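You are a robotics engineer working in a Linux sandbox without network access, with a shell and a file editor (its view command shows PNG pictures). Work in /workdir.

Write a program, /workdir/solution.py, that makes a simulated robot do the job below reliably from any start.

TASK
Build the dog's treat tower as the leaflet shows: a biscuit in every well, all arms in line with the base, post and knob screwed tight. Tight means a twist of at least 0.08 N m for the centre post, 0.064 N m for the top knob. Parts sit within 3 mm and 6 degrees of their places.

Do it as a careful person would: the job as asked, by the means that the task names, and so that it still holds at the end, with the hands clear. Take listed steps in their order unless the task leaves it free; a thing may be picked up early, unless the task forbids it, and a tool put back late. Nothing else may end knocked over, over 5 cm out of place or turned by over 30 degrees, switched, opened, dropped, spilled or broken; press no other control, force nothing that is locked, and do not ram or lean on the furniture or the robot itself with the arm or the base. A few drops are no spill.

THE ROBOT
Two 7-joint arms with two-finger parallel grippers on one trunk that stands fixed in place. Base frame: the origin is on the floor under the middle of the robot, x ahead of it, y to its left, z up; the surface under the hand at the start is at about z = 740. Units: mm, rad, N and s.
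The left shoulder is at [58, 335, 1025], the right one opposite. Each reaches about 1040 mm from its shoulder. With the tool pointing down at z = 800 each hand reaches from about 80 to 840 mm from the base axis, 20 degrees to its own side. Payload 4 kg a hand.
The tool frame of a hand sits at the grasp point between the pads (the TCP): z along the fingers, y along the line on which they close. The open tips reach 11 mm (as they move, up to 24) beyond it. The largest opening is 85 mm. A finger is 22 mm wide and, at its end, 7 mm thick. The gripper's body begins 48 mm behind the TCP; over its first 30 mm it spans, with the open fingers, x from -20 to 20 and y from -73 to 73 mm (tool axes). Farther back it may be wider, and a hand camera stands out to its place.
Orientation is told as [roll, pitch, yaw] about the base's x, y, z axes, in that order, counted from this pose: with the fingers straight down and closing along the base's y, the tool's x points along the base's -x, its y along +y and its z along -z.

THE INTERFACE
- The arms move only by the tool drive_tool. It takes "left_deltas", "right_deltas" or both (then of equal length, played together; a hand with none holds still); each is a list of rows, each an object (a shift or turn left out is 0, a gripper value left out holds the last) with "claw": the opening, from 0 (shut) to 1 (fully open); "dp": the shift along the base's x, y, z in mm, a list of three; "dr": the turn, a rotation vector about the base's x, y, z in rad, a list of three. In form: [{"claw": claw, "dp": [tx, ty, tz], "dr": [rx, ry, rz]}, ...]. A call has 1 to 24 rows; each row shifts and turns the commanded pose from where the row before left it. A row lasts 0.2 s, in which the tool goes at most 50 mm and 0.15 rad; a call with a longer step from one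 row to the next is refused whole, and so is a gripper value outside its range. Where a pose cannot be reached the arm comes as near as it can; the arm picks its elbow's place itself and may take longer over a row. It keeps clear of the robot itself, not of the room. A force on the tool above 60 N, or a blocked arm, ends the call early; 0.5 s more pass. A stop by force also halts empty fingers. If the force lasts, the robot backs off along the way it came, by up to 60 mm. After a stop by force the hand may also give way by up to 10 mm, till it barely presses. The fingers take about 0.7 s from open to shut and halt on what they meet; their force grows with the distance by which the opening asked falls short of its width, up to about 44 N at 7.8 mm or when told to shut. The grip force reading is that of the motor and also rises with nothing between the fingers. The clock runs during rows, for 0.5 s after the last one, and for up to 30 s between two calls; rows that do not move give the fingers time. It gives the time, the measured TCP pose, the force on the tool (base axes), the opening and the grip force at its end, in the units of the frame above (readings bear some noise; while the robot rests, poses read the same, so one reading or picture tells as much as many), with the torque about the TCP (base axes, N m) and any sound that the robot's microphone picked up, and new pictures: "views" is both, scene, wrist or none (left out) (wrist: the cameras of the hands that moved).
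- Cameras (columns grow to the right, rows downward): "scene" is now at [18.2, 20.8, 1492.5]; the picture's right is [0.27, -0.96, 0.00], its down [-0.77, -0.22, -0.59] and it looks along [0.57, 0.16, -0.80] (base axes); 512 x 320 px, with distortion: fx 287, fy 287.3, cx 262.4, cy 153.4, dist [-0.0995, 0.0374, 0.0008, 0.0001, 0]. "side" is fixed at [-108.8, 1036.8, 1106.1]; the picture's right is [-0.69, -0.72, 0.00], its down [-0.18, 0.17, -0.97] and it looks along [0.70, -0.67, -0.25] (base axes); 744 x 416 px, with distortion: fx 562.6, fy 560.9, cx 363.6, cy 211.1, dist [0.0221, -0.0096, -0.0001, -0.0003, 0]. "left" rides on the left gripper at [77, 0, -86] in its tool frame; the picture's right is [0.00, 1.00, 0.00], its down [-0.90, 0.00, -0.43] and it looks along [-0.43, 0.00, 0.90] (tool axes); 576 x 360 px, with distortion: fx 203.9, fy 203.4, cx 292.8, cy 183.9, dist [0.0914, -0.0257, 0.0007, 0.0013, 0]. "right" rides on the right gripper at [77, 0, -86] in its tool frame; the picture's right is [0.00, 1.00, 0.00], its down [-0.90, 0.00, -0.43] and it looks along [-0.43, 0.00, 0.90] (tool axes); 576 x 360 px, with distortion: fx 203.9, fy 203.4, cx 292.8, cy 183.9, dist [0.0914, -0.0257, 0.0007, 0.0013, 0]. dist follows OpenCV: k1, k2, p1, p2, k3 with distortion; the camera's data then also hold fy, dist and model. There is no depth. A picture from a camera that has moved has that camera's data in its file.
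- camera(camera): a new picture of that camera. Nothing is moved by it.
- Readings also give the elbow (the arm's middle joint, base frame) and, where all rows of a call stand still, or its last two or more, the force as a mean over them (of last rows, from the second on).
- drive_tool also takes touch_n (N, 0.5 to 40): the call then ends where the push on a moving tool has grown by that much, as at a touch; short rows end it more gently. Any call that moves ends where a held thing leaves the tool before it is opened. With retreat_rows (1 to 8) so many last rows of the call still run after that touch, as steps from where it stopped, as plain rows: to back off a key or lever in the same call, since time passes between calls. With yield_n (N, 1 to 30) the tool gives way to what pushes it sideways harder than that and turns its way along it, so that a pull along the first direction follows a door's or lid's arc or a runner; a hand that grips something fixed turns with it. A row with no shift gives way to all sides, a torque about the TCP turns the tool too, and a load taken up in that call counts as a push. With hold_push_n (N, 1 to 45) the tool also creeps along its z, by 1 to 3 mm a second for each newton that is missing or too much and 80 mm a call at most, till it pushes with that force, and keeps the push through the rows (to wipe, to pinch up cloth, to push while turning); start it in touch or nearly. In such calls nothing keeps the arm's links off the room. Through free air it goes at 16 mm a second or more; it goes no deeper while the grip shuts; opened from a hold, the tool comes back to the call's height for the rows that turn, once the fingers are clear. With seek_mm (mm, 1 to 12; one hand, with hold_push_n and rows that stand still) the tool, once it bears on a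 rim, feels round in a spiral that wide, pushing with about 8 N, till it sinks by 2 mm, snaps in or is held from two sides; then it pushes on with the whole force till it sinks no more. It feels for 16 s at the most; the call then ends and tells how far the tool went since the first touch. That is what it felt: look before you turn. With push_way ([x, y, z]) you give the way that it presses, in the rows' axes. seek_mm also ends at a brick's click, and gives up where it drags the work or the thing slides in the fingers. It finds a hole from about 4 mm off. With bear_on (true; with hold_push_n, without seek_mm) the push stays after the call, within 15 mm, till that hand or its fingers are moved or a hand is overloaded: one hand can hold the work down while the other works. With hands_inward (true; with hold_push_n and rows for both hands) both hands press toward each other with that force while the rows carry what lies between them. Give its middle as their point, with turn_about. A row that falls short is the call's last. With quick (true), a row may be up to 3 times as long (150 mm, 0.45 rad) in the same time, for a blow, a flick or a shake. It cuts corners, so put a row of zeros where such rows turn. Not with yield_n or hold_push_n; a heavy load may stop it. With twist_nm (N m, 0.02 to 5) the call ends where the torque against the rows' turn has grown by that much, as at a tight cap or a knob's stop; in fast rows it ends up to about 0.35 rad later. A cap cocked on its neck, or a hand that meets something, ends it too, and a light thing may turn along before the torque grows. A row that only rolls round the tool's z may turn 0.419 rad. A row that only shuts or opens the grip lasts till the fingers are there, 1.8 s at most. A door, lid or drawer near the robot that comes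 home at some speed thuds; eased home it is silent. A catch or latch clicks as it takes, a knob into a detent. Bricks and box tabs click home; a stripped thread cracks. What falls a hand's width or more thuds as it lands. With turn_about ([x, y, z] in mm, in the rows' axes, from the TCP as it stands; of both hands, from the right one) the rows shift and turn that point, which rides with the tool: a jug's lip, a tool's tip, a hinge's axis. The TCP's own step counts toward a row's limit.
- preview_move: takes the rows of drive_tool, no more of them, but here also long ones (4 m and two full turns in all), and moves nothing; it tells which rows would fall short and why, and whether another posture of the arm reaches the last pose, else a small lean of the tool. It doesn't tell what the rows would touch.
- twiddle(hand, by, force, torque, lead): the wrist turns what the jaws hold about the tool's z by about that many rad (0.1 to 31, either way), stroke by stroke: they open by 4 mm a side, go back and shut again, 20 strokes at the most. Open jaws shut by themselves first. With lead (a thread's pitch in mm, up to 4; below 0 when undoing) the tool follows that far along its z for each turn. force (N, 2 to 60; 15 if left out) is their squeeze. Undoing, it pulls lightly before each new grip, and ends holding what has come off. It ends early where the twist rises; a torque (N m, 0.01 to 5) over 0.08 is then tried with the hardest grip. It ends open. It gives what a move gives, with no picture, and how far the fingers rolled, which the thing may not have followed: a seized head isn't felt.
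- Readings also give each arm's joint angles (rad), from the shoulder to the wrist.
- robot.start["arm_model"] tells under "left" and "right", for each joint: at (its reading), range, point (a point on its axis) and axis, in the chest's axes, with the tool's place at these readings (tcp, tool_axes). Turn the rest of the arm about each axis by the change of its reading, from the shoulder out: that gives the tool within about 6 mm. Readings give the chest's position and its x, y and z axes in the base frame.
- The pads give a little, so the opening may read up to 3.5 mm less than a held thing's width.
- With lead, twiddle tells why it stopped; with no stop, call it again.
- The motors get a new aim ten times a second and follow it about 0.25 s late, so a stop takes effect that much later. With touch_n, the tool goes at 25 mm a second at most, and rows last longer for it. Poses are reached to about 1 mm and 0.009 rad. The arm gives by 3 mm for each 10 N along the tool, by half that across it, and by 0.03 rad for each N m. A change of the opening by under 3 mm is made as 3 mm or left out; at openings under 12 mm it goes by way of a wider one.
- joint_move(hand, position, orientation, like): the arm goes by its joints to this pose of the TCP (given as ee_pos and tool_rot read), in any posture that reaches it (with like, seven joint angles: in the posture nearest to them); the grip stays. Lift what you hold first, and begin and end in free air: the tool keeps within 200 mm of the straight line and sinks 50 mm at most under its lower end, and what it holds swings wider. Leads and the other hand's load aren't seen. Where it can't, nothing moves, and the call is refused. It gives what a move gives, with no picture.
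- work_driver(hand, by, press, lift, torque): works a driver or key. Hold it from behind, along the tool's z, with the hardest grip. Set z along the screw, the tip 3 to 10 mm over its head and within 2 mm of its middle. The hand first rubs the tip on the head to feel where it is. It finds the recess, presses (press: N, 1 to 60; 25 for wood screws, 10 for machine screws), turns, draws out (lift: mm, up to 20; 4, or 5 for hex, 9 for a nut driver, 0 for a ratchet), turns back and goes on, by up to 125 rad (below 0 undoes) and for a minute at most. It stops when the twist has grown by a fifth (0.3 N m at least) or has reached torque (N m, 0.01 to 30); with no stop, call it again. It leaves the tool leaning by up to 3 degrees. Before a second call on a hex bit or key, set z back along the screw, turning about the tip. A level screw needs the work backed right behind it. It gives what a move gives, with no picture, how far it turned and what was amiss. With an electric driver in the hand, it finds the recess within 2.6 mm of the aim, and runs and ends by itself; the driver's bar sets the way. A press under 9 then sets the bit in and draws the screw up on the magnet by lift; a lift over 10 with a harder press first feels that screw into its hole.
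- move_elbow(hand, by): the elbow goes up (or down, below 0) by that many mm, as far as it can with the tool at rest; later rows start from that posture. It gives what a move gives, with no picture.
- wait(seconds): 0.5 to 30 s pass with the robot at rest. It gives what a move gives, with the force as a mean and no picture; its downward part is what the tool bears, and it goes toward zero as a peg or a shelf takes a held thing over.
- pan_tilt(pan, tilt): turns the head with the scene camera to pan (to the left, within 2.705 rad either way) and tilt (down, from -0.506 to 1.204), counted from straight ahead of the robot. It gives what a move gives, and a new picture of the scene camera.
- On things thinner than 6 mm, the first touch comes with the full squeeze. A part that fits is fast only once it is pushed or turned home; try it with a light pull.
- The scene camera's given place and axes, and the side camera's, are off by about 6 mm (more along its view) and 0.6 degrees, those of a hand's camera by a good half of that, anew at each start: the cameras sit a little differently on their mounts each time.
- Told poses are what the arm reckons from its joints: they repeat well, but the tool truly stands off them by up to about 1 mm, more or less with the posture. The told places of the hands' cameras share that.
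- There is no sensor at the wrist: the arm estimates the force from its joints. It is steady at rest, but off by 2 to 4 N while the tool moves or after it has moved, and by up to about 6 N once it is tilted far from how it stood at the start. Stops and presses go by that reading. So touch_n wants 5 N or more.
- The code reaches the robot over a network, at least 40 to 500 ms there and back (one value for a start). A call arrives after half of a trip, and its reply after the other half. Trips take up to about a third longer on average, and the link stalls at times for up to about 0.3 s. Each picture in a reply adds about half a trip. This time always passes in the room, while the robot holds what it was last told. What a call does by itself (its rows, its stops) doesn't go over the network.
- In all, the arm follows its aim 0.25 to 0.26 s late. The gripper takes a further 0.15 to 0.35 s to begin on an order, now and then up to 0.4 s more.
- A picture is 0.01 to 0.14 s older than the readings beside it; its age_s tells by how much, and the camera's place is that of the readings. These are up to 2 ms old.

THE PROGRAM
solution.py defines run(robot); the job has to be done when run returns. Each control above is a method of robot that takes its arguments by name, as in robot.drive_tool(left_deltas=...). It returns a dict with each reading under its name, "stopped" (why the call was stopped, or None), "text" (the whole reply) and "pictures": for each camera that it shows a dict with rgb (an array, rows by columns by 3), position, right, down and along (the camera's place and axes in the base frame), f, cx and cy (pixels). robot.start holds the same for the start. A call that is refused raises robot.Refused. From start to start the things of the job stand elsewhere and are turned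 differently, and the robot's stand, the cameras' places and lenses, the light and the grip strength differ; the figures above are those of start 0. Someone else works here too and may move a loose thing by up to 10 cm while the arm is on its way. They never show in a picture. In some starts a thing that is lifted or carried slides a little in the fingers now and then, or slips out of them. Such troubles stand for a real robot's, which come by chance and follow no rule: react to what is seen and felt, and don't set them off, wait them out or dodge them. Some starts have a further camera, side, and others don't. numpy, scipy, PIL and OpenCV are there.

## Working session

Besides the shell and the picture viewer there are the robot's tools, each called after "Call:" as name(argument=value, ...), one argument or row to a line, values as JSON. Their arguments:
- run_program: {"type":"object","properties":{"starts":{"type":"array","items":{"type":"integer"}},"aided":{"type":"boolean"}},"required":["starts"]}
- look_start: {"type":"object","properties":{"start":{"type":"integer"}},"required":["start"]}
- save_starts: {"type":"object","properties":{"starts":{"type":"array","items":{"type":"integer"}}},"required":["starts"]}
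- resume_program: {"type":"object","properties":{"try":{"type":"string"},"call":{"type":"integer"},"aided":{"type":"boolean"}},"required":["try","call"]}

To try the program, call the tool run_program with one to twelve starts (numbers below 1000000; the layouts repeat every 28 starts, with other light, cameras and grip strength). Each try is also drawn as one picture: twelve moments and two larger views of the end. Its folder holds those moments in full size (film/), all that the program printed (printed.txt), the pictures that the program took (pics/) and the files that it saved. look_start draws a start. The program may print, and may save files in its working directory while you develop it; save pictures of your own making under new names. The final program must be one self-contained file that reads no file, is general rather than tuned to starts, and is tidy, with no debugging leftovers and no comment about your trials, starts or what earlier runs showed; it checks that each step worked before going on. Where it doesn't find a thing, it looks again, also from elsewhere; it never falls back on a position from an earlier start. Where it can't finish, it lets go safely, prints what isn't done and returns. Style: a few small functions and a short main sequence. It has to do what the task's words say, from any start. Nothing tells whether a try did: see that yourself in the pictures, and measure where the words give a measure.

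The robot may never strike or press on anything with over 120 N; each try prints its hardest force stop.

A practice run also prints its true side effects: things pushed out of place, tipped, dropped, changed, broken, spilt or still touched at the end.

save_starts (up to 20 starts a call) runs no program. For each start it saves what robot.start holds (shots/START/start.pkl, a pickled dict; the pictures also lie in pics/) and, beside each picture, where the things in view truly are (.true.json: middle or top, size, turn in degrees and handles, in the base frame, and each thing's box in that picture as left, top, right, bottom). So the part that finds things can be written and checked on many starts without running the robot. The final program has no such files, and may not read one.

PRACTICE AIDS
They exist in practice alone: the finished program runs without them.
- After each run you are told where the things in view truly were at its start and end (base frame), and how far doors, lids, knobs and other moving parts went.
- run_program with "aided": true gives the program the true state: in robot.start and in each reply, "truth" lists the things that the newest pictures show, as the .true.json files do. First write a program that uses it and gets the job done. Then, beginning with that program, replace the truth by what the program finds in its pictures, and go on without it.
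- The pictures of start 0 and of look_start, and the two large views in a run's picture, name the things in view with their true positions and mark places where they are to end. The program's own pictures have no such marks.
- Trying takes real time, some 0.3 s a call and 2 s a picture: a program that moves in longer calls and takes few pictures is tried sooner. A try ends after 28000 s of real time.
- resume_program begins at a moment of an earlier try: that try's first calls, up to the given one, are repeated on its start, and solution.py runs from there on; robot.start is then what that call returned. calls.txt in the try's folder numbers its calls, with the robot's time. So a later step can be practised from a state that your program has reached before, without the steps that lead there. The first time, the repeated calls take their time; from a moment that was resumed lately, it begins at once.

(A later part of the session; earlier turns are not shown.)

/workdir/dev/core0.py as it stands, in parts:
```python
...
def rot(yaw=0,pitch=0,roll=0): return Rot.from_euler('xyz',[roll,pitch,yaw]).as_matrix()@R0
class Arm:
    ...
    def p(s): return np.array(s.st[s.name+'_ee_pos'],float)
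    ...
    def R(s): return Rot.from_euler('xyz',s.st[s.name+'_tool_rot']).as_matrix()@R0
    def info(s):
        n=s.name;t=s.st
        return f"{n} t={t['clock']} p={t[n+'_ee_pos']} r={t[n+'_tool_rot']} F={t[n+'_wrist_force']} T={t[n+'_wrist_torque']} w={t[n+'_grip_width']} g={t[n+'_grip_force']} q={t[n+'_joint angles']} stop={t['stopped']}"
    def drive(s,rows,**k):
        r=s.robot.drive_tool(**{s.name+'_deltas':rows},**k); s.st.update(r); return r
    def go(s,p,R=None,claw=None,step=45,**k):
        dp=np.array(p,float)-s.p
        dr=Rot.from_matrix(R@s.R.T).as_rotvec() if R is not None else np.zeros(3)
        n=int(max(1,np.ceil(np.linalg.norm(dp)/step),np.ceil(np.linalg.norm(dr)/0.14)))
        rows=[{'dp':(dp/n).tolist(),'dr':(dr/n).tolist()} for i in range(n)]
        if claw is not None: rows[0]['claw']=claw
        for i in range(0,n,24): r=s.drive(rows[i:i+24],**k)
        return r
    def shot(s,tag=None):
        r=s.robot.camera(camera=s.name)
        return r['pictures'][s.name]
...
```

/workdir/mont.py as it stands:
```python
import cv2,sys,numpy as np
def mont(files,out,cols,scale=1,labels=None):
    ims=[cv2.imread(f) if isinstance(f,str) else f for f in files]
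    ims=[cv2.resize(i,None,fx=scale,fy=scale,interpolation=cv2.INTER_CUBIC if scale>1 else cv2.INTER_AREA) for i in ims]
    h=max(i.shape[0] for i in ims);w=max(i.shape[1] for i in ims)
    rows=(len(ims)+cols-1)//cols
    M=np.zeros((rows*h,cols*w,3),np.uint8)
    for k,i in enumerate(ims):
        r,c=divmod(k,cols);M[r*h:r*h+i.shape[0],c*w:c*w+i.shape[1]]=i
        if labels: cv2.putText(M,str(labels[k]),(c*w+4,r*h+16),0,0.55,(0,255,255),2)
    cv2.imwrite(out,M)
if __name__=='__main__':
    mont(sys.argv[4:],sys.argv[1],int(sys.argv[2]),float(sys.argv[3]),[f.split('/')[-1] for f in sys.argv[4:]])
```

```bash
cd /workdir; ls runs/003_start0 runs/003_start0/pics; head -c 3500 runs/003_start0/printed.txt | cut -c1-900; cat runs/003_start0/calls.txt | head -20 | cut -c1-200
```

```text
runs/003_start0:
calls.txt
film
film.png
pics
printed.txt
solution.py

runs/003_start0/pics:
000_left.json
000_left.png
000_right.json
000_right.png
000_scene.json
000_scene.png
000_side.json
000_side.png
002_left.json
002_left.png
004_left.json
004_left.png
007_left.json
007_left.png
011_left.json
011_left.png
013_left.json
013_left.png
015_left.json
015_left.png
018_left.json
018_left.png
022_right.json
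022_right.png
024_right.json
024_right.png
027_right.json
027_right.png
029_right.json
029_right.png
032_right.json
032_right.png
035_right.json
035_right.png
038_right.json
038_right.png
040_right.json
040_right.png
042_right.json
042_right.png
['stopped', 'text', 'clock', 'left_ee_pos', 'left_tool_rot', 'left_wrist_force', 'left_wrist_torque', 'left_grip_width', 'left_grip_force', 'left_joint angles', 'left_elbow', 'right_ee_pos', 'right_tool_rot', 'right_wrist_force', 'right_wrist_torque', 'right_grip_width', 'right_grip_force', 'right_joint angles', 'right_elbow', 'chest position', 'chest axes', 'head pan, tilt', 'truth', 'pictures', 'arm_model']
[{'name': 'puzzle base', 'centre': [486.0, 168.0, 755.0], 'size': [197.0, 180.0, 30.0], 'yaw': 175.0, 'tilt': 0, 'foot_top_z': [740.0, 770.0]}, {'name': 'blue tier', 'centre': [617.0, 642.0, 750.0], 'size': [168.0, 153.0, 20.0], 'yaw': 49.0, 'tilt': 0, 'foot_top_z': [740.0, 760.0]}, {'name': 'round biscuit', 'centre': [441.0, -7.0, 750.0], 'size': [26.0, 26.0, 13.0], 'yaw': -98.0, 'tilt': 0, 'foot_top_z': [744.0, 757.0]}, {'name': 'round biscuit', 'centre': [433.0, -62.0, 750.0], 'size': [26.0, 26.0, 13.0], 'yaw': -81.0, 'tilt': 0, 'foot_top_z': [744.0, 757.0]}, {'name': 'round biscuit', 'centre': [425.0, -118.0, 750.0], 'size': [26.0, 26.0, 13.0], 'yaw': -64.0, 'tilt': 0, 'foot_top_z': [744.0, 757.0]}, {'name': 'yellow tier', 'centre': [466.0, 422.0, 750.0], 'size': [168.0, 153.0, 20.0], 'yaw': -90.0, 'tilt': 0, 'foot_top_z': [740.0, 760.0]}, {'name': 'round biscuit', 'centre': [481.0, 
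left t=1.7 p=[599.3, 300.0, 999.7] r=[-0.002, -0.595, 0.002] F=[0.7, 0.4, 0.4] T=[-0.13, 0.01, 0.28] w=85.1 g=0.0 q=[-0.766, 0.55, -1.234, 1.881, 1.136, 0.73, 2.107] stop=None
dict_keys(['stopped', 'text', 'taken', 'truth', 'pictures']) taken [{'name': 'puzzle base', 'centre': [486.0, 168.0, 755.0], 'size': [197.0, 180.0, 30.0], 'yaw': 175.0, 'tilt': 0, 'foot_top_z': [740.0, 770.0]}, {'name': 'blue tier', 'centre': [617.0, 642.0, 750.0], 'size': [168.0, 153.0, 20.0], 'yaw': 49.0, 'tilt': 0, 'foot_top_z': [740.0, 760.0]}, {'name': 'round biscuit', 'centre': [441.0, -7.0, 750.0], 'size': [26.0, 26.0, 13.0], 'yaw': -98.0, 'tilt': 0, 'foot_top_z': [744.0, 757.0]}, {'name': 'round biscuit', 'centre': [433.0, -62.0, 750.0], 'size': [26.0, 26.0, 13.0], 'yaw': -81.0, 'tilt': 0, 'foot_top_z': [744.0, 75
1 1.7 s drive_tool
2 1.9 s camera
3 3.7 s drive_tool
4 3.9 s camera
5 5.3 s drive_tool
6 5.5 s camera
7 7.5 s drive_tool
8 10.4 s drive_tool
9 10.6 s camera
10 13.0 s drive_tool
11 13.2 s camera
12 15.2 s drive_tool
13 15.4 s camera
14 16.4 s drive_tool
15 16.6 s camera
16 19.6 s drive_tool
17 21.7 s drive_tool
18 21.9 s camera
19 24.2 s drive_tool
20 24.4 s camera
```

```bash
cd /workdir; P=runs/003_start0/pics; python3 -c "
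from mont import *
P='runs/003_start0/pics/'
i=cv2.imread(P+'007_left.png')[::-1,::-1]
cv2.imwrite('v/a.png',cv2.resize(i,None,fx=2.5,fy=2.5,interpolation=cv2.INTER_CUBIC))
"; python3 mont.py v/b.png 3 1 $P/011_left.png $P/013_left.png $P/015_left.png $P/018_left.png $P/022_right.png $P/024_right.png $P/027_right.png $P/029_right.png $P/032_right.png $P/035_right.png $P/038_right.png $P/042_right.png
```

```text
(no output)
```

View /workdir/v/a.png

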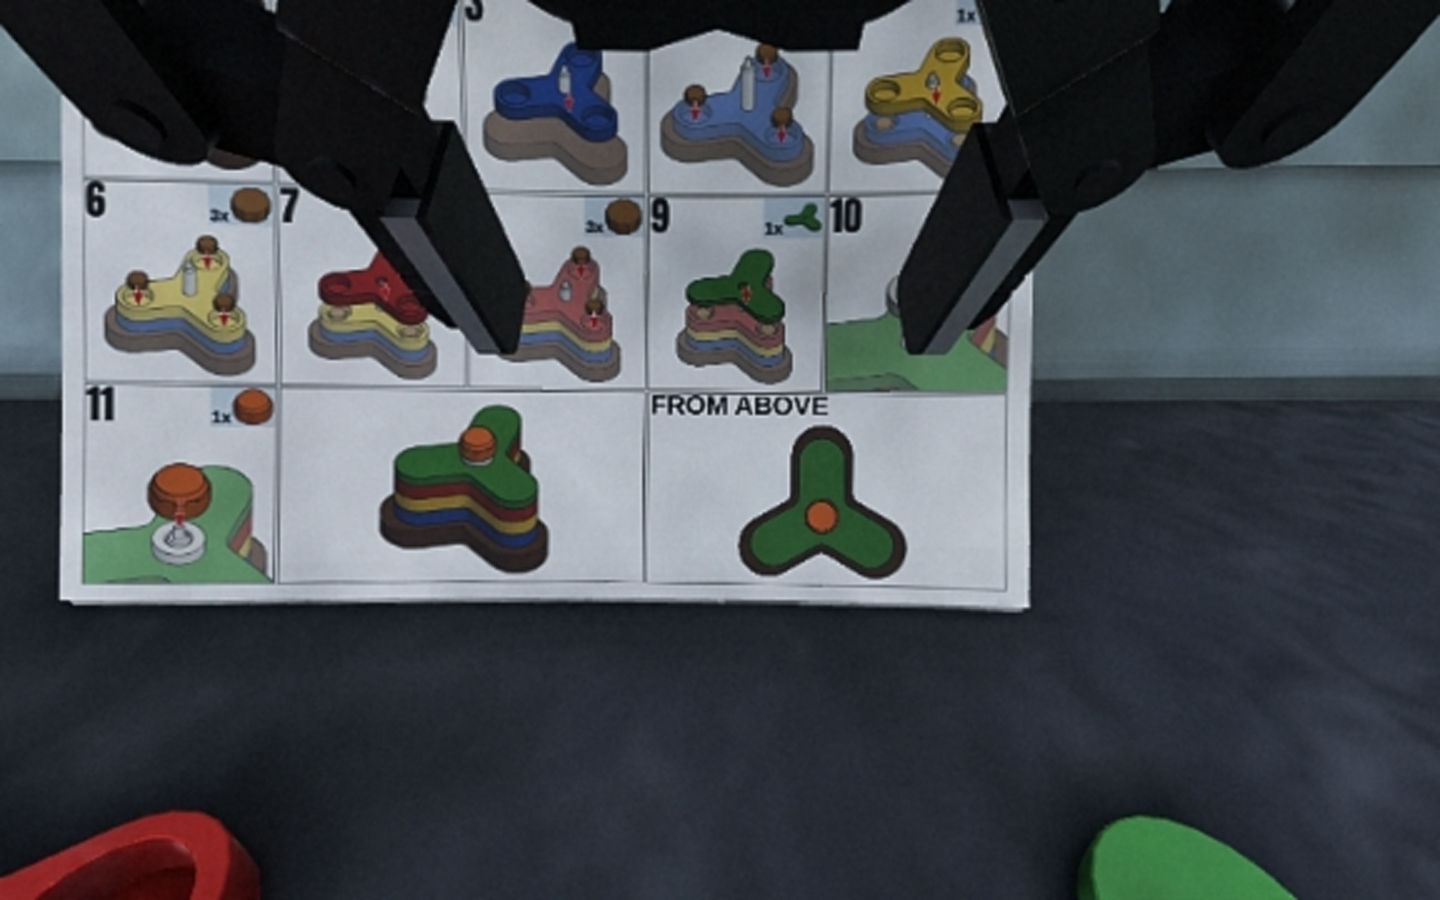

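View /workdir/v/b.png

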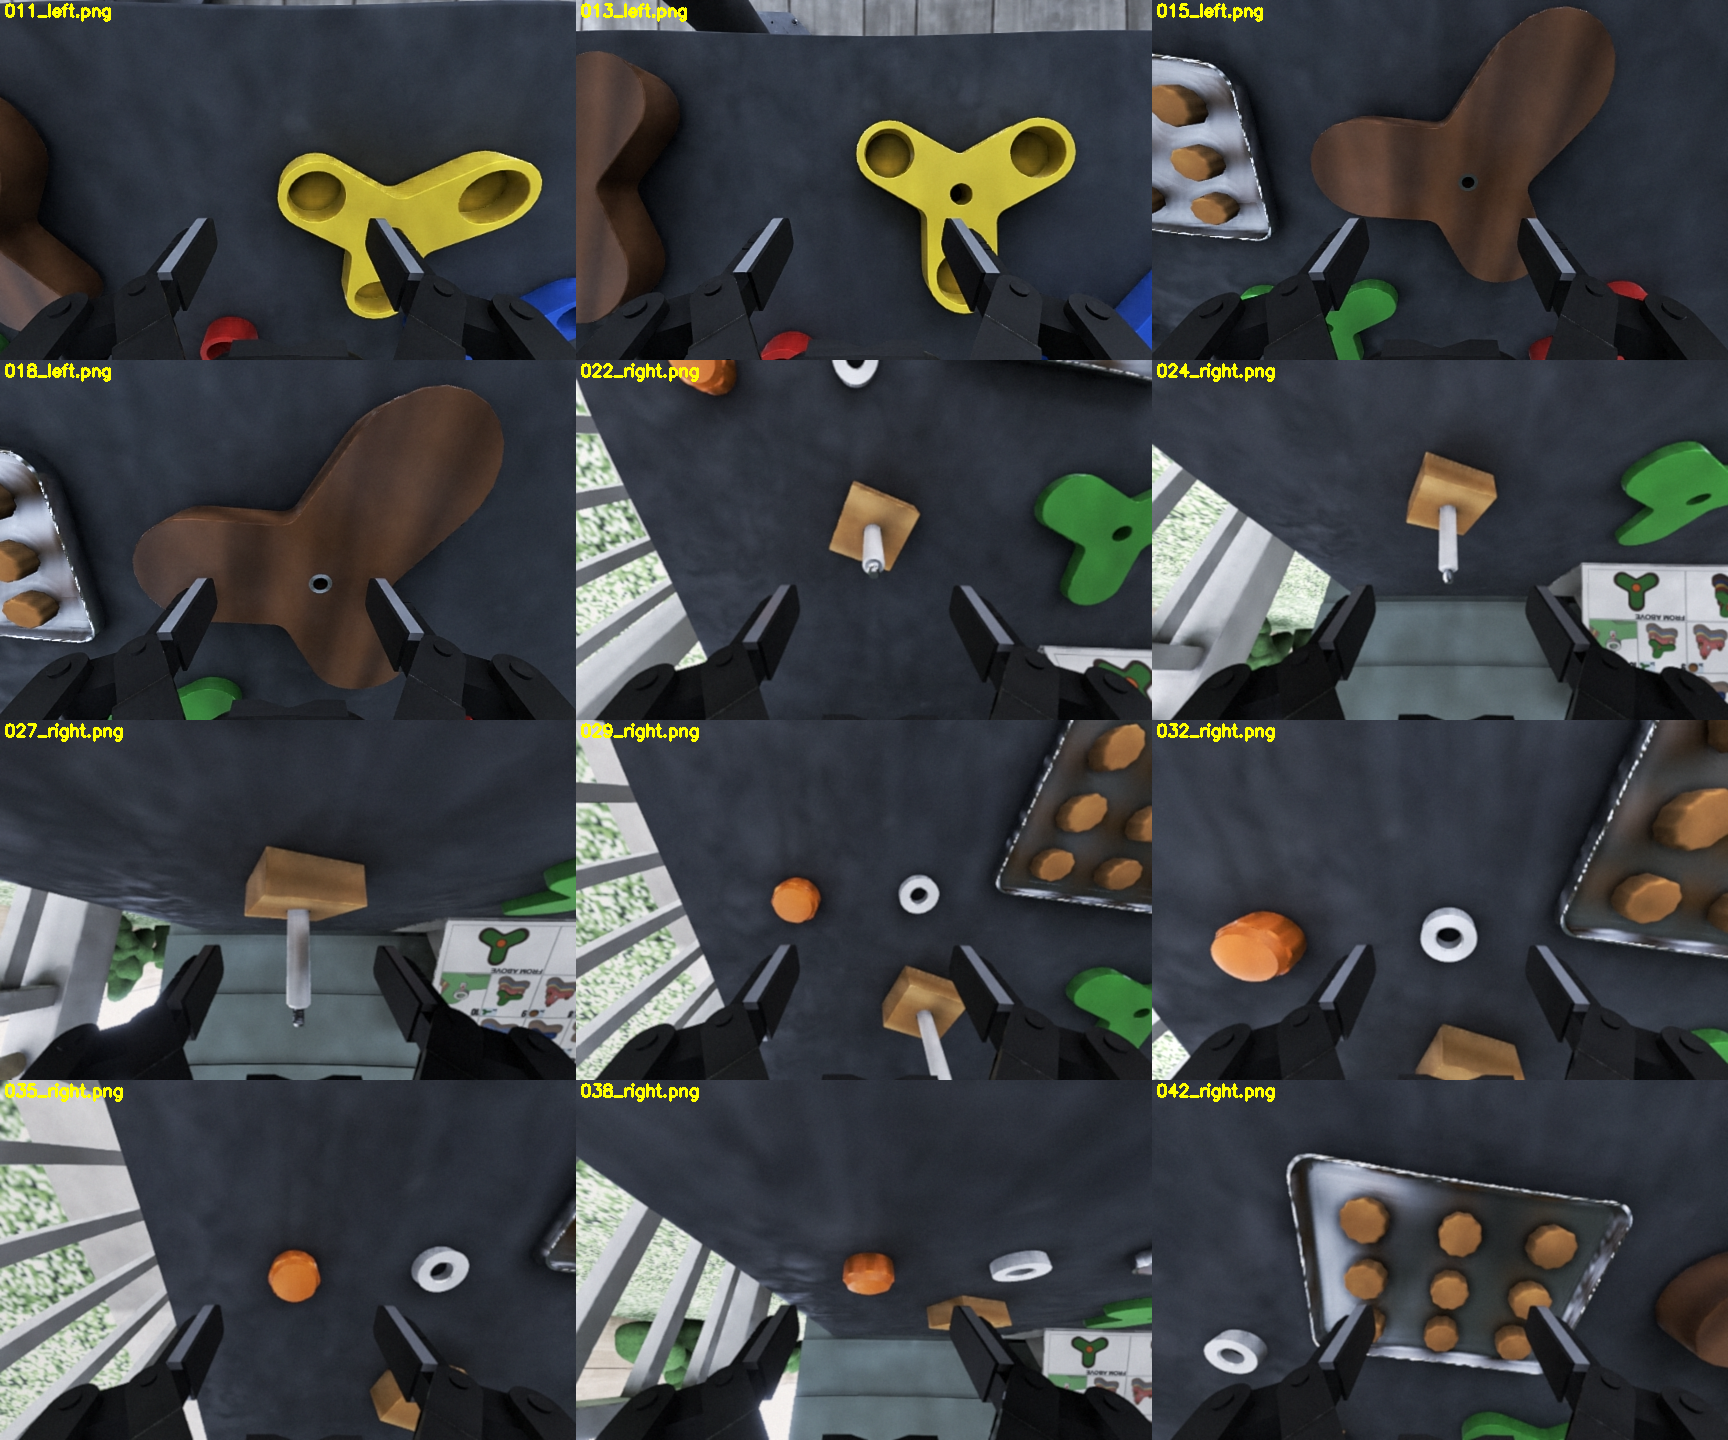

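```bash
cd /workdir; cat > dev/cam.py <<'E'
import numpy as np, cv2, json
def load(f):
    d=json.load(open(f[:-4]+'.json')); d={k:(np.array(v,float) if isinstance(v,list) else v) for k,v in d.items()}
    d['rgb']=cv2.imread(f)[:,:,::-1].copy(); return d
def proj(c,P):
    P=np.asarray(P,float); q=(P-c['position'])@np.array([c['right'],c['down'],c['along']]).T
    x=q[...,0]/q[...,2];y=q[...,1]/q[...,2];k1,k2,p1,p2,k3=c['dist'];r=x*x+y*y;g=1+k1*r+k2*r*r
    return np.stack([c['cx']+c['f']*(x*g+2*p1*x*y+p2*(r+2*x*x)),c['cy']+c['fy']*(y*g+p1*(r+2*y*y)+2*p2*x*y)],-1)
def ortho(c,ctr,z,half,res):
    a=np.arange(-half,half+1e-6,res); Y,X=np.meshgrid(-a,-a)
    uv=proj(c,np.stack([ctr[0]+X,ctr[1]+Y,np.full_like(X,z)],-1)).astype(np.float32)
    return cv2.remap(c['rgb'],uv[...,0],uv[...,1],cv2.INTER_CUBIC)
def front(c,ctr,halfy,z0,z1,res):
    Y,Z=np.meshgrid(-np.arange(-halfy,halfy+1e-6,res),np.arange(z1,z0,-res))
    uv=proj(c,np.stack([np.full_like(Y,ctr[0]),ctr[1]+Y,Z],-1)).astype(np.float32)
    return cv2.remap(c['rgb'],uv[...,0],uv[...,1],cv2.INTER_CUBIC)
def grid(im,n):
    im=im.copy(); g=im.copy(); g[::n]=(0,255,255); g[:,::n]=(0,255,255); return cv2.addWeighted(im,.8,g,.2,0)
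E
python3 -c "
import sys; sys.path.insert(0,'dev')
from cam import *; from mont import *
P='runs/003_start0/pics/'
a=grid(ortho(load(P+'013_left.png'),(512,497),760,110,1/3),30)
b=grid(ortho(load(P+'015_left.png'),(486,168),770,110,1/3),30)
c=grid(front(load(P+'027_right.png'),(672,-221),50,730,860,0.2),50)
d=grid(front(load(P+'038_right.png'),(533,-290),110,720,800,1/3),30)
e=grid(ortho(load(P+'032_right.png'),(533,-236),750,30,1/5),25)
f=grid(ortho(load(P+'018_left.png'),(486,168),770,30,1/5),25)
M=np.zeros((1320,1322,3),np.uint8)
M[:661,:661]=a;M[:661,661:]=b;M[665:665+c.shape[0],:c.shape[1]]=c;M[665:665+d.shape[0],520:520+d.shape[1]]=d
M[950:950+e.shape[0],520:520+e.shape[1]]=e;M[950:950+f.shape[0],850:850+f.shape[1]]=f
cv2.imwrite('v/a.png',M[:,:,::-1])
"
```

```text
(no output)
```

View /workdir/v/a.png

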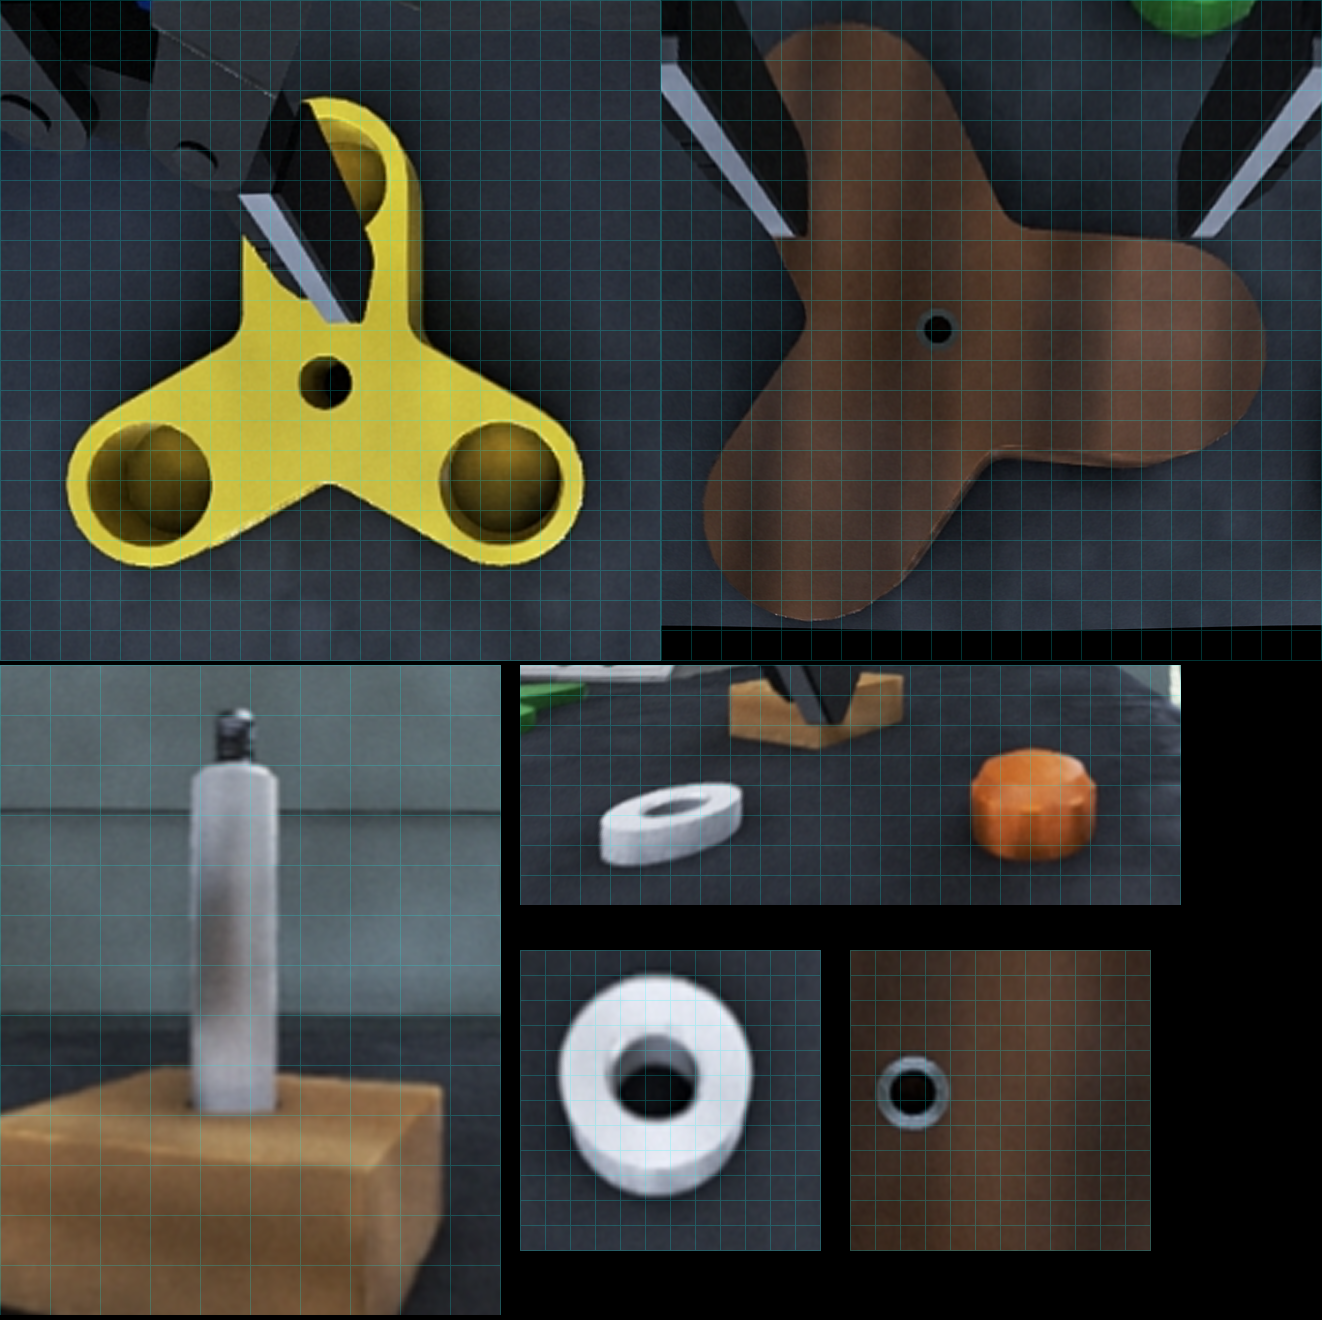

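```bash
cd /workdir; cat >> dev/core0.py <<'E'
def fine(A,p,R,n=3):
    for i in range(n):
        A.go(p,R); print('  fine',np.round(A.p-p,1),np.round(Rot.from_matrix(A.R@R.T).as_rotvec(),3))
def thing(r,name):
    return [t for t in r['truth'] if name in t['name']]
def tr(robot,names=('post','base'),cam='scene'):
    r=robot.camera(camera=cam)
    for n in names:
        for t in thing(r,n): print('   T',t['name'],t['centre'],t['yaw'],t['tilt'],t['foot_top_z'])
def short(r):
    return ' | '.join(l for l in r['text'].split('\n') if not l.startswith(('left_','right_','chest','head','clock')))
E
cat dev/core0.py > solution.py; cat >> solution.py <<'E'
def run(robot):
    st=dict(robot.start); L=Arm(robot,'left',st); A=Arm(robot,'right',st)
    L.go([480,420,1000],rot(0))
    A.go([672,-221,900],rot(0),claw=0.6); fine(A,np.array([672,-221,900.]),rot(0),4)
    for i in range(3):
        A.drive([{'dp':[0,0,0]}]); print(A.info())
    for i in range(3):
        A.drive([{'dp':[0.3,0,0]}]); print(A.info())
    tr(robot)
    A.go([672,-221,830],rot(0)); fine(A,np.array([672,-221,830.]),rot(0),2); A.shot()
    r=A.drive([{'claw':0}]); print(A.info(),short(r)); A.shot()
    A.go([672,-221,880],rot(0)); print(A.info()); A.shot(); tr(robot)
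    A.go([487.6,100,885],rot(0)); print(A.info()); A.shot()
    A.go([487.6,185.9,865],rot(0)); fine(A,np.array([487.6,185.9,865]),rot(0),2); print(A.info()); A.shot(); tr(robot)
    L.go([440,360,830],rot(-np.pi/2+0.3+2*np.pi*0,-0.9) if 0 else rot(0)); L.shot()
    r=A.drive([{'dp':[0,0,-2]}]*12,touch_n=6); print(A.info(),short(r)); A.shot(); L.shot(); tr(robot)
E

```

```text
(no output)
```

Call:
run_program(
  starts=[0],
  aided=true,
)

```text
start 0: the program ran to its end; ended at 35 s after 35 calls; force stops 0; side effects: tt post is still touched; picture: runs/004_start0/film.png
truly, at the start (base frame, mm): puzzle base middle [486.0, 168.0, 755.0], turned 175.0 degrees; blue tier middle [617.0, 642.0, 750.0], turned 49.0 degrees; round biscuit middle [441.0, -7.0, 750.0], turned -98.0 degrees; round biscuit middle [433.0, -62.0, 750.0], turned -81.0 degrees; round biscuit middle [425.0, -118.0, 750.0], turned -64.0 degrees; yellow tier middle [466.0, 422.0, 750.0], turned -90.0 degrees; round biscuit middle [481.0, -13.0, 750.0], turned -58.0 degrees; round biscuit middle [473.0, -68.0, 750.0], turned -41.0 degrees; round biscuit middle [464.0, -123.0, 750.0], turned -24.0 degrees; red tier middle [716.0, 376.0, 750.0], turned -26.0 degrees; round biscuit middle [520.0, -18.0, 750.0], turned -18.0 degrees; round biscuit middle [512.0, -74.0, 750.0], turned -1.0 degrees; round biscuit middle [504.0, -129.0, 750.0], turned 16.0 degrees; green cover middle [697.0, 33.0, 746.0], turned -88.0 degrees; spacer ring middle [533.0, -236.0, 745.0], turned -46.0 degrees; centre post middle [672.0, -221.0, 795.0], turned -112.0 degrees
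truly, at the end (base frame, mm): puzzle base middle [486.0, 168.0, 755.0], turned 175.0 degrees; blue tier middle [617.0, 642.0, 750.0], turned 49.0 degrees; round biscuit middle [441.0, -7.0, 750.0], turned -98.0 degrees; round biscuit middle [433.0, -62.0, 750.0], turned -81.0 degrees; round biscuit middle [425.0, -118.0, 750.0], turned -64.0 degrees; yellow tier middle [466.0, 422.0, 750.0], turned -90.0 degrees; round biscuit middle [481.0, -13.0, 750.0], turned -58.0 degrees; round biscuit middle [473.0, -68.0, 750.0], turned -41.0 degrees; round biscuit middle [464.0, -123.0, 750.0], turned -24.0 degrees; red tier middle [716.0, 376.0, 750.0], turned -26.0 degrees; round biscuit middle [520.0, -18.0, 750.0], turned -18.0 degrees; round biscuit middle [512.0, -74.0, 750.0], turned -1.0 degrees; round biscuit middle [504.0, -129.0, 750.0], turned 16.0 degrees; green cover middle [697.0, 33.0, 746.0], turned -88.0 degrees; spacer ring middle [533.0, -236.0, 745.0], turned -46.0 degrees; centre post middle [488.0, 185.0, 818.0], turned -103.0 degrees
.002] F=[1.1, 0.8, 0.0] T=[-0.27, 0.19, -0.08] w=51.1 g=0.1 q=[-0.042, 0.929, -0.546, 0.977, 0.443, 1.337, 2.726] stop=None
right t=13.6 p=[672.2, -220.6, 900.2] r=[0.0, 0.0, 0.002] F=[1.0, 0.8, 0.0] T=[-0.27, 0.18, -0.08] w=51.1 g=0.1 q=[-0.042, 0.929, -0.546, 0.977, 0.443, 1.337, 2.726] stop=None
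right t=14.5 p=[672.1, -220.6, 900.2] r=[0.0, 0.0, 0.002] F=[1.0, 0.8, 0.0] T=[-0.27, 0.16, -0.1] w=51.1 g=0.1 q=[-0.042, 0.929, -0.546, 0.977, 0.443, 1.337, 2.726] stop=None
   T centre post [672.0, -221.0, 795.0] -112.0 0 [744.0, 846.0]
   T puzzle base [486.0, 168.0, 755.0] 175.0 0 [740.0, 770.0]
  fine [-0.3 -0.1 -1. ] [0.    0.    0.002]
  fine [-0.2 -0.1  0.1] [ 0.     0.    -0.007]
right t=19.8 p=[671.7, -221.1, 830.0] r=[0.0, 0.0, -0.007] F=[0.3, 0.5, -0.4] T=[0.03, 0.1, 0.01] w=16.0 g=43.9 q=[-0.047, 0.997, -0.524, 1.072, 0.471, 1.182, 2.686] stop=None right joints allow a turn about the tool's z of: [6.283, -0.524]
right t=21.2 p=[672.1, -221.1, 880.1] r=[0.0, 0.004, 0.002] F=[0.8, 0.3, -1.3] T=[0.0, 0.15, -0.22] w=15.7 g=44.1 q=[-0.045, 0.948, -0.543, 1.004, 0.452, 1.297, 2.717] stop=None
   T centre post [672.0, -222.0, 845.0] -104.0 0 [794.0, 896.0]
   T puzzle base [486.0, 168.0, 755.0] 175.0 0 [740.0, 770.0]
right t=24.5 p=[488.1, 99.3, 884.5] r=[-0.003, -0.007, 0.0] F=[1.3, -0.1, -0.4] T=[0.01, 0.2, -0.18] w=15.7 g=43.3 q=[0.557, 0.901, -0.532, 1.089, 0.44, 1.255, 2.089] stop=None
  fine [0.9 0.  0. ] [ 0.002  0.003 -0.002]
  fine [-0.3 -0.2  0. ] [ 0.002  0.003 -0.002]
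right t=27.7 p=[487.3, 185.7, 865.0] r=[0.002, 0.003, -0.002] F=[0.6, -0.4, -0.7] T=[0.13, 0.07, -0.07] w=15.7 g=43.6 q=[0.724, 1.086, -0.508, 0.728, 0.447, 1.405, 2.082] stop=None
   T centre post [487.0, 185.0, 830.0] -104.0 0 [779.0, 881.0]
   T puzzle base [486.0, 168.0, 755.0] 175.0 0 [740.0, 770.0]
right t=33.7 p=[487.5, 186.0, 853.0] r=[0.002, 0.002, 0.007] F=[1.4, 0.3, 1.0] T=[0.08, 0.39, -0.04] w=15.7 g=43.4 q=[0.724, 1.096, -0.504, 0.745, 0.452, 1.379, 2.084] stop=stopped in row 9 (right hand): the force on the tool changed by as much as was asked; the commanded pose now lies on the row's line, as far along as the tool got right joints allow a turn about the tool's z of: [5.585, -1.047] | stopped in row 9 (right hand): the force on the tool changed by as much as was asked; the commanded pose now lies on the row's line, as far along as the tool got
   T centre post [488.0, 185.0, 818.0] -103.0 0 [767.0, 869.0]
   T puzzle base [486.0, 168.0, 755.0] 175.0 0 [740.0, 770.0]
```

```bash
cd /workdir; head -14 runs/004_start0/printed.txt | cut -c1-150; ls runs/004_start0/pics/*.png | tr '\n' ' '; P=runs/004_start0/pics; python3 mont.py v/b.png 3 1 $(ls $P/0[1-9]*_right.png $P/0[1-9]*_left.png | tail -6); tail -8 runs/004_start0/calls.txt
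```

```text
  fine [-0.5 -0.7 -0.6] [0.    0.    0.002]
  fine [ 0.2  0.3 -0.8] [ 0.     0.    -0.007]
  fine [ 0.4 -0.6  0. ] [0.    0.    0.002]
  fine [0.1 0.5 0. ] [0.    0.    0.002]
right t=9.9 p=[672.2, -220.6, 900.2] r=[0.0, 0.0, 0.002] F=[1.0, 0.7, -0.1] T=[-0.25, 0.16, -0.08] w=51.1 g=0.0 q=[-0.042, 0.929, -0.546, 0.977, 0.443
right t=10.8 p=[672.1, -220.6, 900.1] r=[0.0, 0.0, 0.002] F=[1.0, 0.8, 0.0] T=[-0.28, 0.2, -0.07] w=51.1 g=0.1 q=[-0.042, 0.929, -0.546, 0.977, 0.443,
right t=11.8 p=[672.2, -220.6, 900.2] r=[0.0, 0.0, 0.002] F=[1.0, 0.8, 0.0] T=[-0.27, 0.21, -0.07] w=51.1 g=0.1 q=[-0.042, 0.929, -0.546, 0.977, 0.443
right t=12.7 p=[672.2, -220.6, 900.2] r=[0.0, 0.0, 0.002] F=[1.1, 0.8, 0.0] T=[-0.27, 0.19, -0.08] w=51.1 g=0.1 q=[-0.042, 0.929, -0.546, 0.977, 0.443
right t=13.6 p=[672.2, -220.6, 900.2] r=[0.0, 0.0, 0.002] F=[1.0, 0.8, 0.0] T=[-0.27, 0.18, -0.08] w=51.1 g=0.1 q=[-0.042, 0.929, -0.546, 0.977, 0.443
right t=14.5 p=[672.1, -220.6, 900.2] r=[0.0, 0.0, 0.002] F=[1.0, 0.8, 0.0] T=[-0.27, 0.16, -0.1] w=51.1 g=0.1 q=[-0.042, 0.929, -0.546, 0.977, 0.443,
   T centre post [672.0, -221.0, 795.0] -112.0 0 [744.0, 846.0]
   T puzzle base [486.0, 168.0, 755.0] 175.0 0 [740.0, 770.0]
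  fine [-0.3 -0.1 -1. ] [0.    0.    0.002]
  fine [-0.2 -0.1  0.1] [ 0.     0.    -0.007]
runs/004_start0/pics/000_left.png runs/004_start0/pics/000_right.png runs/004_start0/pics/000_scene.png runs/004_start0/pics/000_side.png runs/004_start0/pics/015_scene.png runs/004_start0/pics/019_right.png runs/004_start0/pics/022_right.png runs/004_start0/pics/024_right.png runs/004_start0/pics/025_scene.png runs/004_start0/pics/027_right.png runs/004_start0/pics/032_right.png runs/004_start0/pics/033_scene.png runs/004_start0/pics/035_left.png runs/004_start0/pics/038_right.png runs/004_start0/pics/039_left.png runs/004_start0/pics/040_scene.png 28 27.9 s camera
29 28.2 s camera
30 30.8 s drive_tool
31 31.0 s camera
32 33.7 s drive_tool
33 33.9 s camera
34 34.2 s camera
35 34.5 s camera
```

View /workdir/v/b.png

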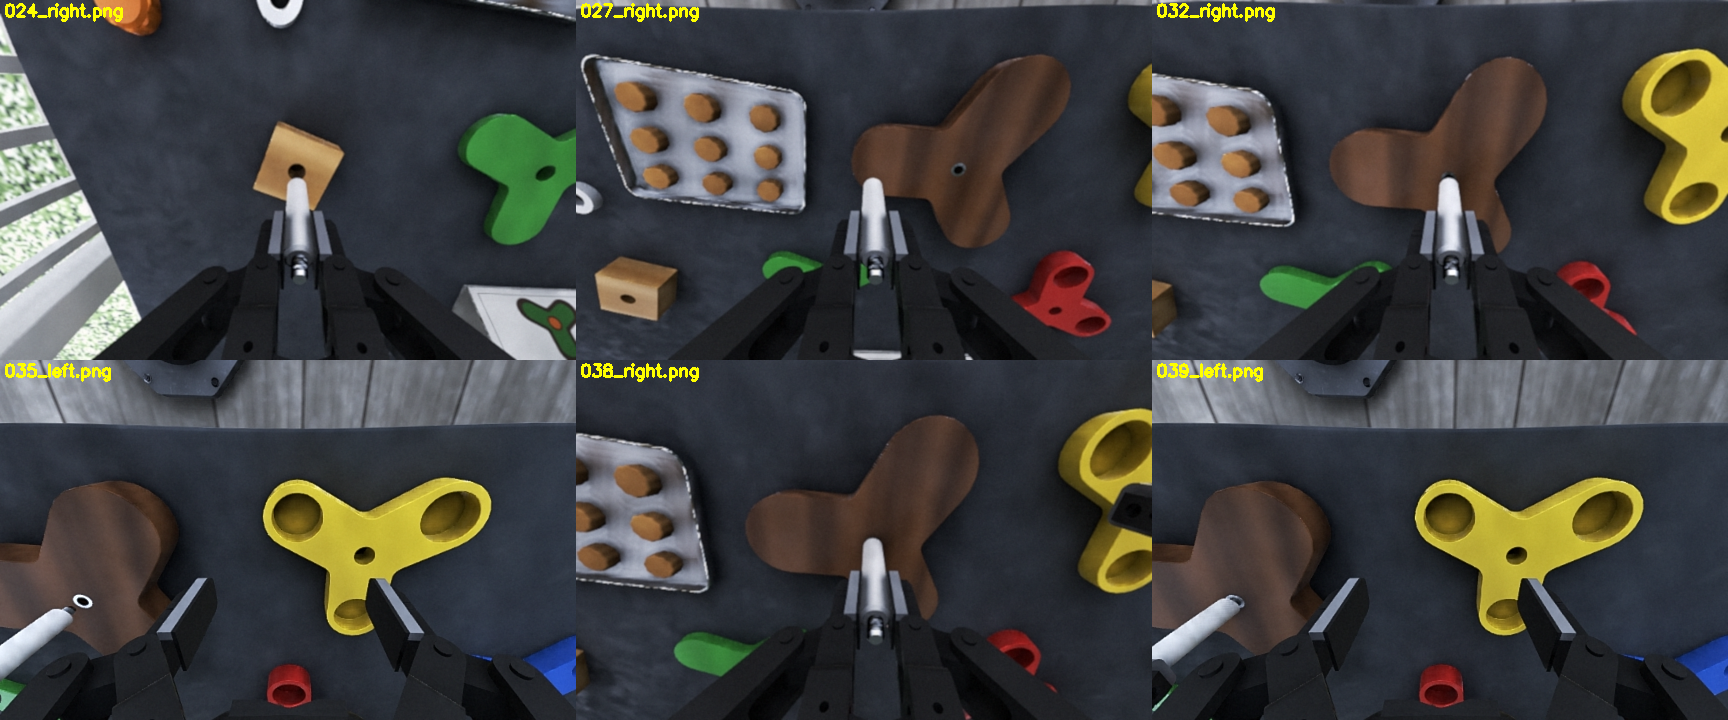

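```bash
cd /workdir; cat dev/core0.py > solution.py; cat >> solution.py <<'E'
def run(robot):
    st=dict(robot.start); st.update(robot.wait(seconds=0.5)); L=Arm(robot,'left',st); A=Arm(robot,'right',st)
    print(A.info())
    r=A.drive([{'claw':0.5}]); print(A.info(),short(r)); robot.wait(seconds=2); tr(robot); L.shot()
    A.go(A.p+[0,0,-8],rot(0))
    for i in range(4):
        r=robot.twiddle(hand='right',by=15,lead=1.25,force=15); st.update(r); print(A.info(),short(r)); tr(robot)
    L.shot()
    A.drive([{'claw':0.6}]); A.go(A.p+[0,0,60]); A.shot()
E

```

```text
(no output)
```

Call:
resume_program(
  try="runs/004_start0",
  call=35,
  aided=true,
)

```text
start 0: the program ran to its end; ended at 269 s after 18 calls; force stops 0; side effects: none; picture: runs/005_start0/film.png
truly, at the start (base frame, mm): puzzle base middle [486.0, 168.0, 755.0], turned 175.0 degrees; blue tier middle [617.0, 642.0, 750.0], turned 49.0 degrees; round biscuit middle [441.0, -7.0, 750.0], turned -98.0 degrees; round biscuit middle [433.0, -62.0, 750.0], turned -81.0 degrees; round biscuit middle [425.0, -118.0, 750.0], turned -64.0 degrees; yellow tier middle [466.0, 422.0, 750.0], turned -90.0 degrees; round biscuit middle [481.0, -13.0, 750.0], turned -58.0 degrees; round biscuit middle [473.0, -68.0, 750.0], turned -41.0 degrees; round biscuit middle [464.0, -123.0, 750.0], turned -24.0 degrees; red tier middle [716.0, 376.0, 750.0], turned -26.0 degrees; round biscuit middle [520.0, -18.0, 750.0], turned -18.0 degrees; round biscuit middle [512.0, -74.0, 750.0], turned -1.0 degrees; round biscuit middle [504.0, -129.0, 750.0], turned 16.0 degrees; green cover middle [697.0, 33.0, 746.0], turned -88.0 degrees; spacer ring middle [533.0, -236.0, 745.0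], turned -46.0 degrees; centre post middle [672.0, -221.0, 795.0], turned -112.0 degrees
truly, at the end (base frame, mm): puzzle base middle [482.0, 207.0, 755.0], turned 13.0 degrees; blue tier middle [617.0, 642.0, 750.0], turned 49.0 degrees; round biscuit middle [441.0, -7.0, 750.0], turned -98.0 degrees; round biscuit middle [433.0, -62.0, 750.0], turned -81.0 degrees; round biscuit middle [425.0, -118.0, 750.0], turned -64.0 degrees; yellow tier middle [466.0, 422.0, 750.0], turned -90.0 degrees; round biscuit middle [481.0, -13.0, 750.0], turned -58.0 degrees; round biscuit middle [473.0, -68.0, 750.0], turned -41.0 degrees; round biscuit middle [464.0, -123.0, 750.0], turned -24.0 degrees; red tier middle [716.0, 376.0, 750.0], turned -26.0 degrees; round biscuit middle [520.0, -18.0, 750.0], turned -18.0 degrees; round biscuit middle [512.0, -74.0, 750.0], turned -1.0 degrees; round biscuit middle [504.0, -129.0, 750.0], turned 16.0 degrees; green cover middle [697.0, 33.0, 746.0], turned -88.0 degrees; spacer ring middle [533.0, -236.0, 745.0], turned -46.0 degrees; centre post middle [486.0, 190.0, 813.0], turned 97.0 degrees
right t=35.8 p=[487.4, 185.9, 852.8] r=[0.002, 0.002, 0.007] F=[1.4, 0.3, 0.7] T=[0.07, 0.37, -0.03] w=15.7 g=43.8 q=[0.724, 1.096, -0.504, 0.745, 0.452, 1.379, 2.084] stop=None
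right t=37.1 p=[487.4, 185.9, 852.8] r=[0.002, 0.002, 0.007] F=[1.1, 0.1, 0.6] T=[0.1, 0.37, -0.03] w=42.5 g=0.0 q=[0.724, 1.096, -0.504, 0.745, 0.452, 1.379, 2.084] stop=None right joints allow a turn about the tool's z of: [5.585, -1.047]
   T centre post [488.0, 185.0, 818.0] -103.0 0 [767.0, 869.0]
   T puzzle base [486.0, 168.0, 755.0] 175.0 0 [740.0, 770.0]
right t=103.0 p=[487.2, 185.7, 842.3] r=[0.005, 0.002, -2.445] F=[0.4, 1.0, 0.1] T=[-0.14, 0.13, 0.01] w=24.5 g=0.2 q=[0.853, 1.058, -0.082, 0.775, 0.079, 1.311, -0.216] stop=None fingers rolled: 14.992 | strokes: 6
   T centre post [488.0, 185.0, 815.0] 117.0 0 [764.0, 866.0]
   T puzzle base [487.0, 167.0, 755.0] 175.0 0 [740.0, 770.0]
right t=174.8 p=[487.5, 186.0, 841.2] r=[-0.002, 0.009, -0.695] F=[0.5, -0.4, -0.1] T=[0.11, 0.14, -0.07] w=24.5 g=0.1 q=[0.744, 1.094, -0.419, 0.761, 0.37, 1.34, 1.414] stop=it turns too hard, or the strokes slip, at about 0.34 N m fingers rolled: 10.804 | strokes: 8 | stopped: it turns too hard, or the strokes slip, at about 0.34 N m
   T centre post [487.0, 186.0, 813.0] -113.0 0 [762.0, 864.0]
   T puzzle base [482.0, 169.0, 755.0] 163.0 0 [740.0, 770.0]
right t=202.9 p=[487.8, 186.4, 841.2] r=[0.002, 0.014, -0.337] F=[-0.1, 0.3, 0.1] T=[-0.05, 0.21, -0.03] w=24.5 g=0.0 q=[0.726, 1.107, -0.476, 0.752, 0.419, 1.354, 1.756] stop=it turns too hard, or the strokes slip, at about 0.35 N m fingers rolled: 0.681 | strokes: 4 | stopped: it turns too hard, or the strokes slip, at about 0.35 N m
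   T centre post [487.0, 186.0, 813.0] -116.0 0 [762.0, 864.0]
   T puzzle base [481.0, 169.0, 755.0] 159.0 0 [740.0, 770.0]
right t=265.4 p=[487.7, 188.6, 840.2] r=[-0.005, 0.016, -0.874] F=[0.0, 0.8, 1.1] T=[-0.06, 0.16, 0.06] w=24.5 g=0.1 q=[0.759, 1.094, -0.363, 0.747, 0.314, 1.34, 1.26] stop=it turns too hard, or the strokes slip, at about 0.33 N m fingers rolled: 6.37 | strokes: 8 | stopped: it turns too hard, or the strokes slip, at about 0.33 N m
   T centre post [486.0, 190.0, 813.0] 97.0 0 [762.0, 864.0]
   T puzzle base [482.0, 207.0, 755.0] 13.0 0 [740.0, 770.0]
```

```bash
cd /workdir; tail -19 runs/005_start0/calls.txt | head -12; cat dev/core0.py > solution.py; cat >> solution.py <<'E'
def turn(A,ang,dz=0,step=0.4,**k):
    n=int(np.ceil(abs(ang)/step)); return A.drive([{'dr':[0,0,ang/n],'dp':[0,0,dz/n]}]*n,**k)
def tz(robot,A):
    r=robot.wait(seconds=1); A.st.update(r); return r['right_wrist_torque'][2]
def run(robot):
    st=dict(robot.start); st.update(robot.wait(seconds=0.5)); L=Arm(robot,'left',st); A=Arm(robot,'right',st)
    r=A.drive([{'claw':0.3}]); p=A.p+[0,0,-8]
    A.go(p,rot(0))
    for i in range(6):
        r=A.drive([{'claw':0}]); t0=tz(robot,A)
        r=turn(A,-5.0,-1.0,hold_push_n=6,twist_nm=0.3) if i%2 else turn(A,-5.0,-1.0,twist_nm=0.3)
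        print(A.info(),short(r)[:300]); t1=tz(robot,A); ang=A.st['right_tool_rot'][2]; 
        r=A.drive([{'claw':0.3}]); t2=tz(robot,A); print('torques',t0,t1,t2); tr(robot)
        if r['stopped'] is None and i>=4 and t1-t2>0.08: break
        turn(A,(-ang)%(2*np.pi) if abs(ang)>0.05 else 0.01); p[2]-=1; A.go(p,rot(0))
    print('strip test')
    r=A.drive([{'claw':0}])
    r=A.drive([{'dp':[0,0,0]}]*4,hold_push_n=25); print(A.info(),short(r)[:300])
    for i in range(14):
        r=turn(A,-0.05); t=tz(robot,A); print(A.st['right_tool_rot'][2],t,A.st['right_wrist_force'],short(r)[60:300])
        if i%4==3: tr(robot)
    r=A.drive([{'claw':0.3}]); print(tz(robot,A)); tr(robot)
    A.drive([{'claw':0.6}]); A.go(A.p+[0,0,60]); A.shot()
E

```

```text
35 34.5 s camera
36 35.8 s wait
37 37.1 s drive_tool
38 39.8 s wait
39 40.0 s camera
40 40.3 s camera
41 41.3 s drive_tool
42 103.0 s twiddle
43 103.2 s camera
44 174.8 s twiddle
45 175.0 s camera
46 202.9 s twiddle
```

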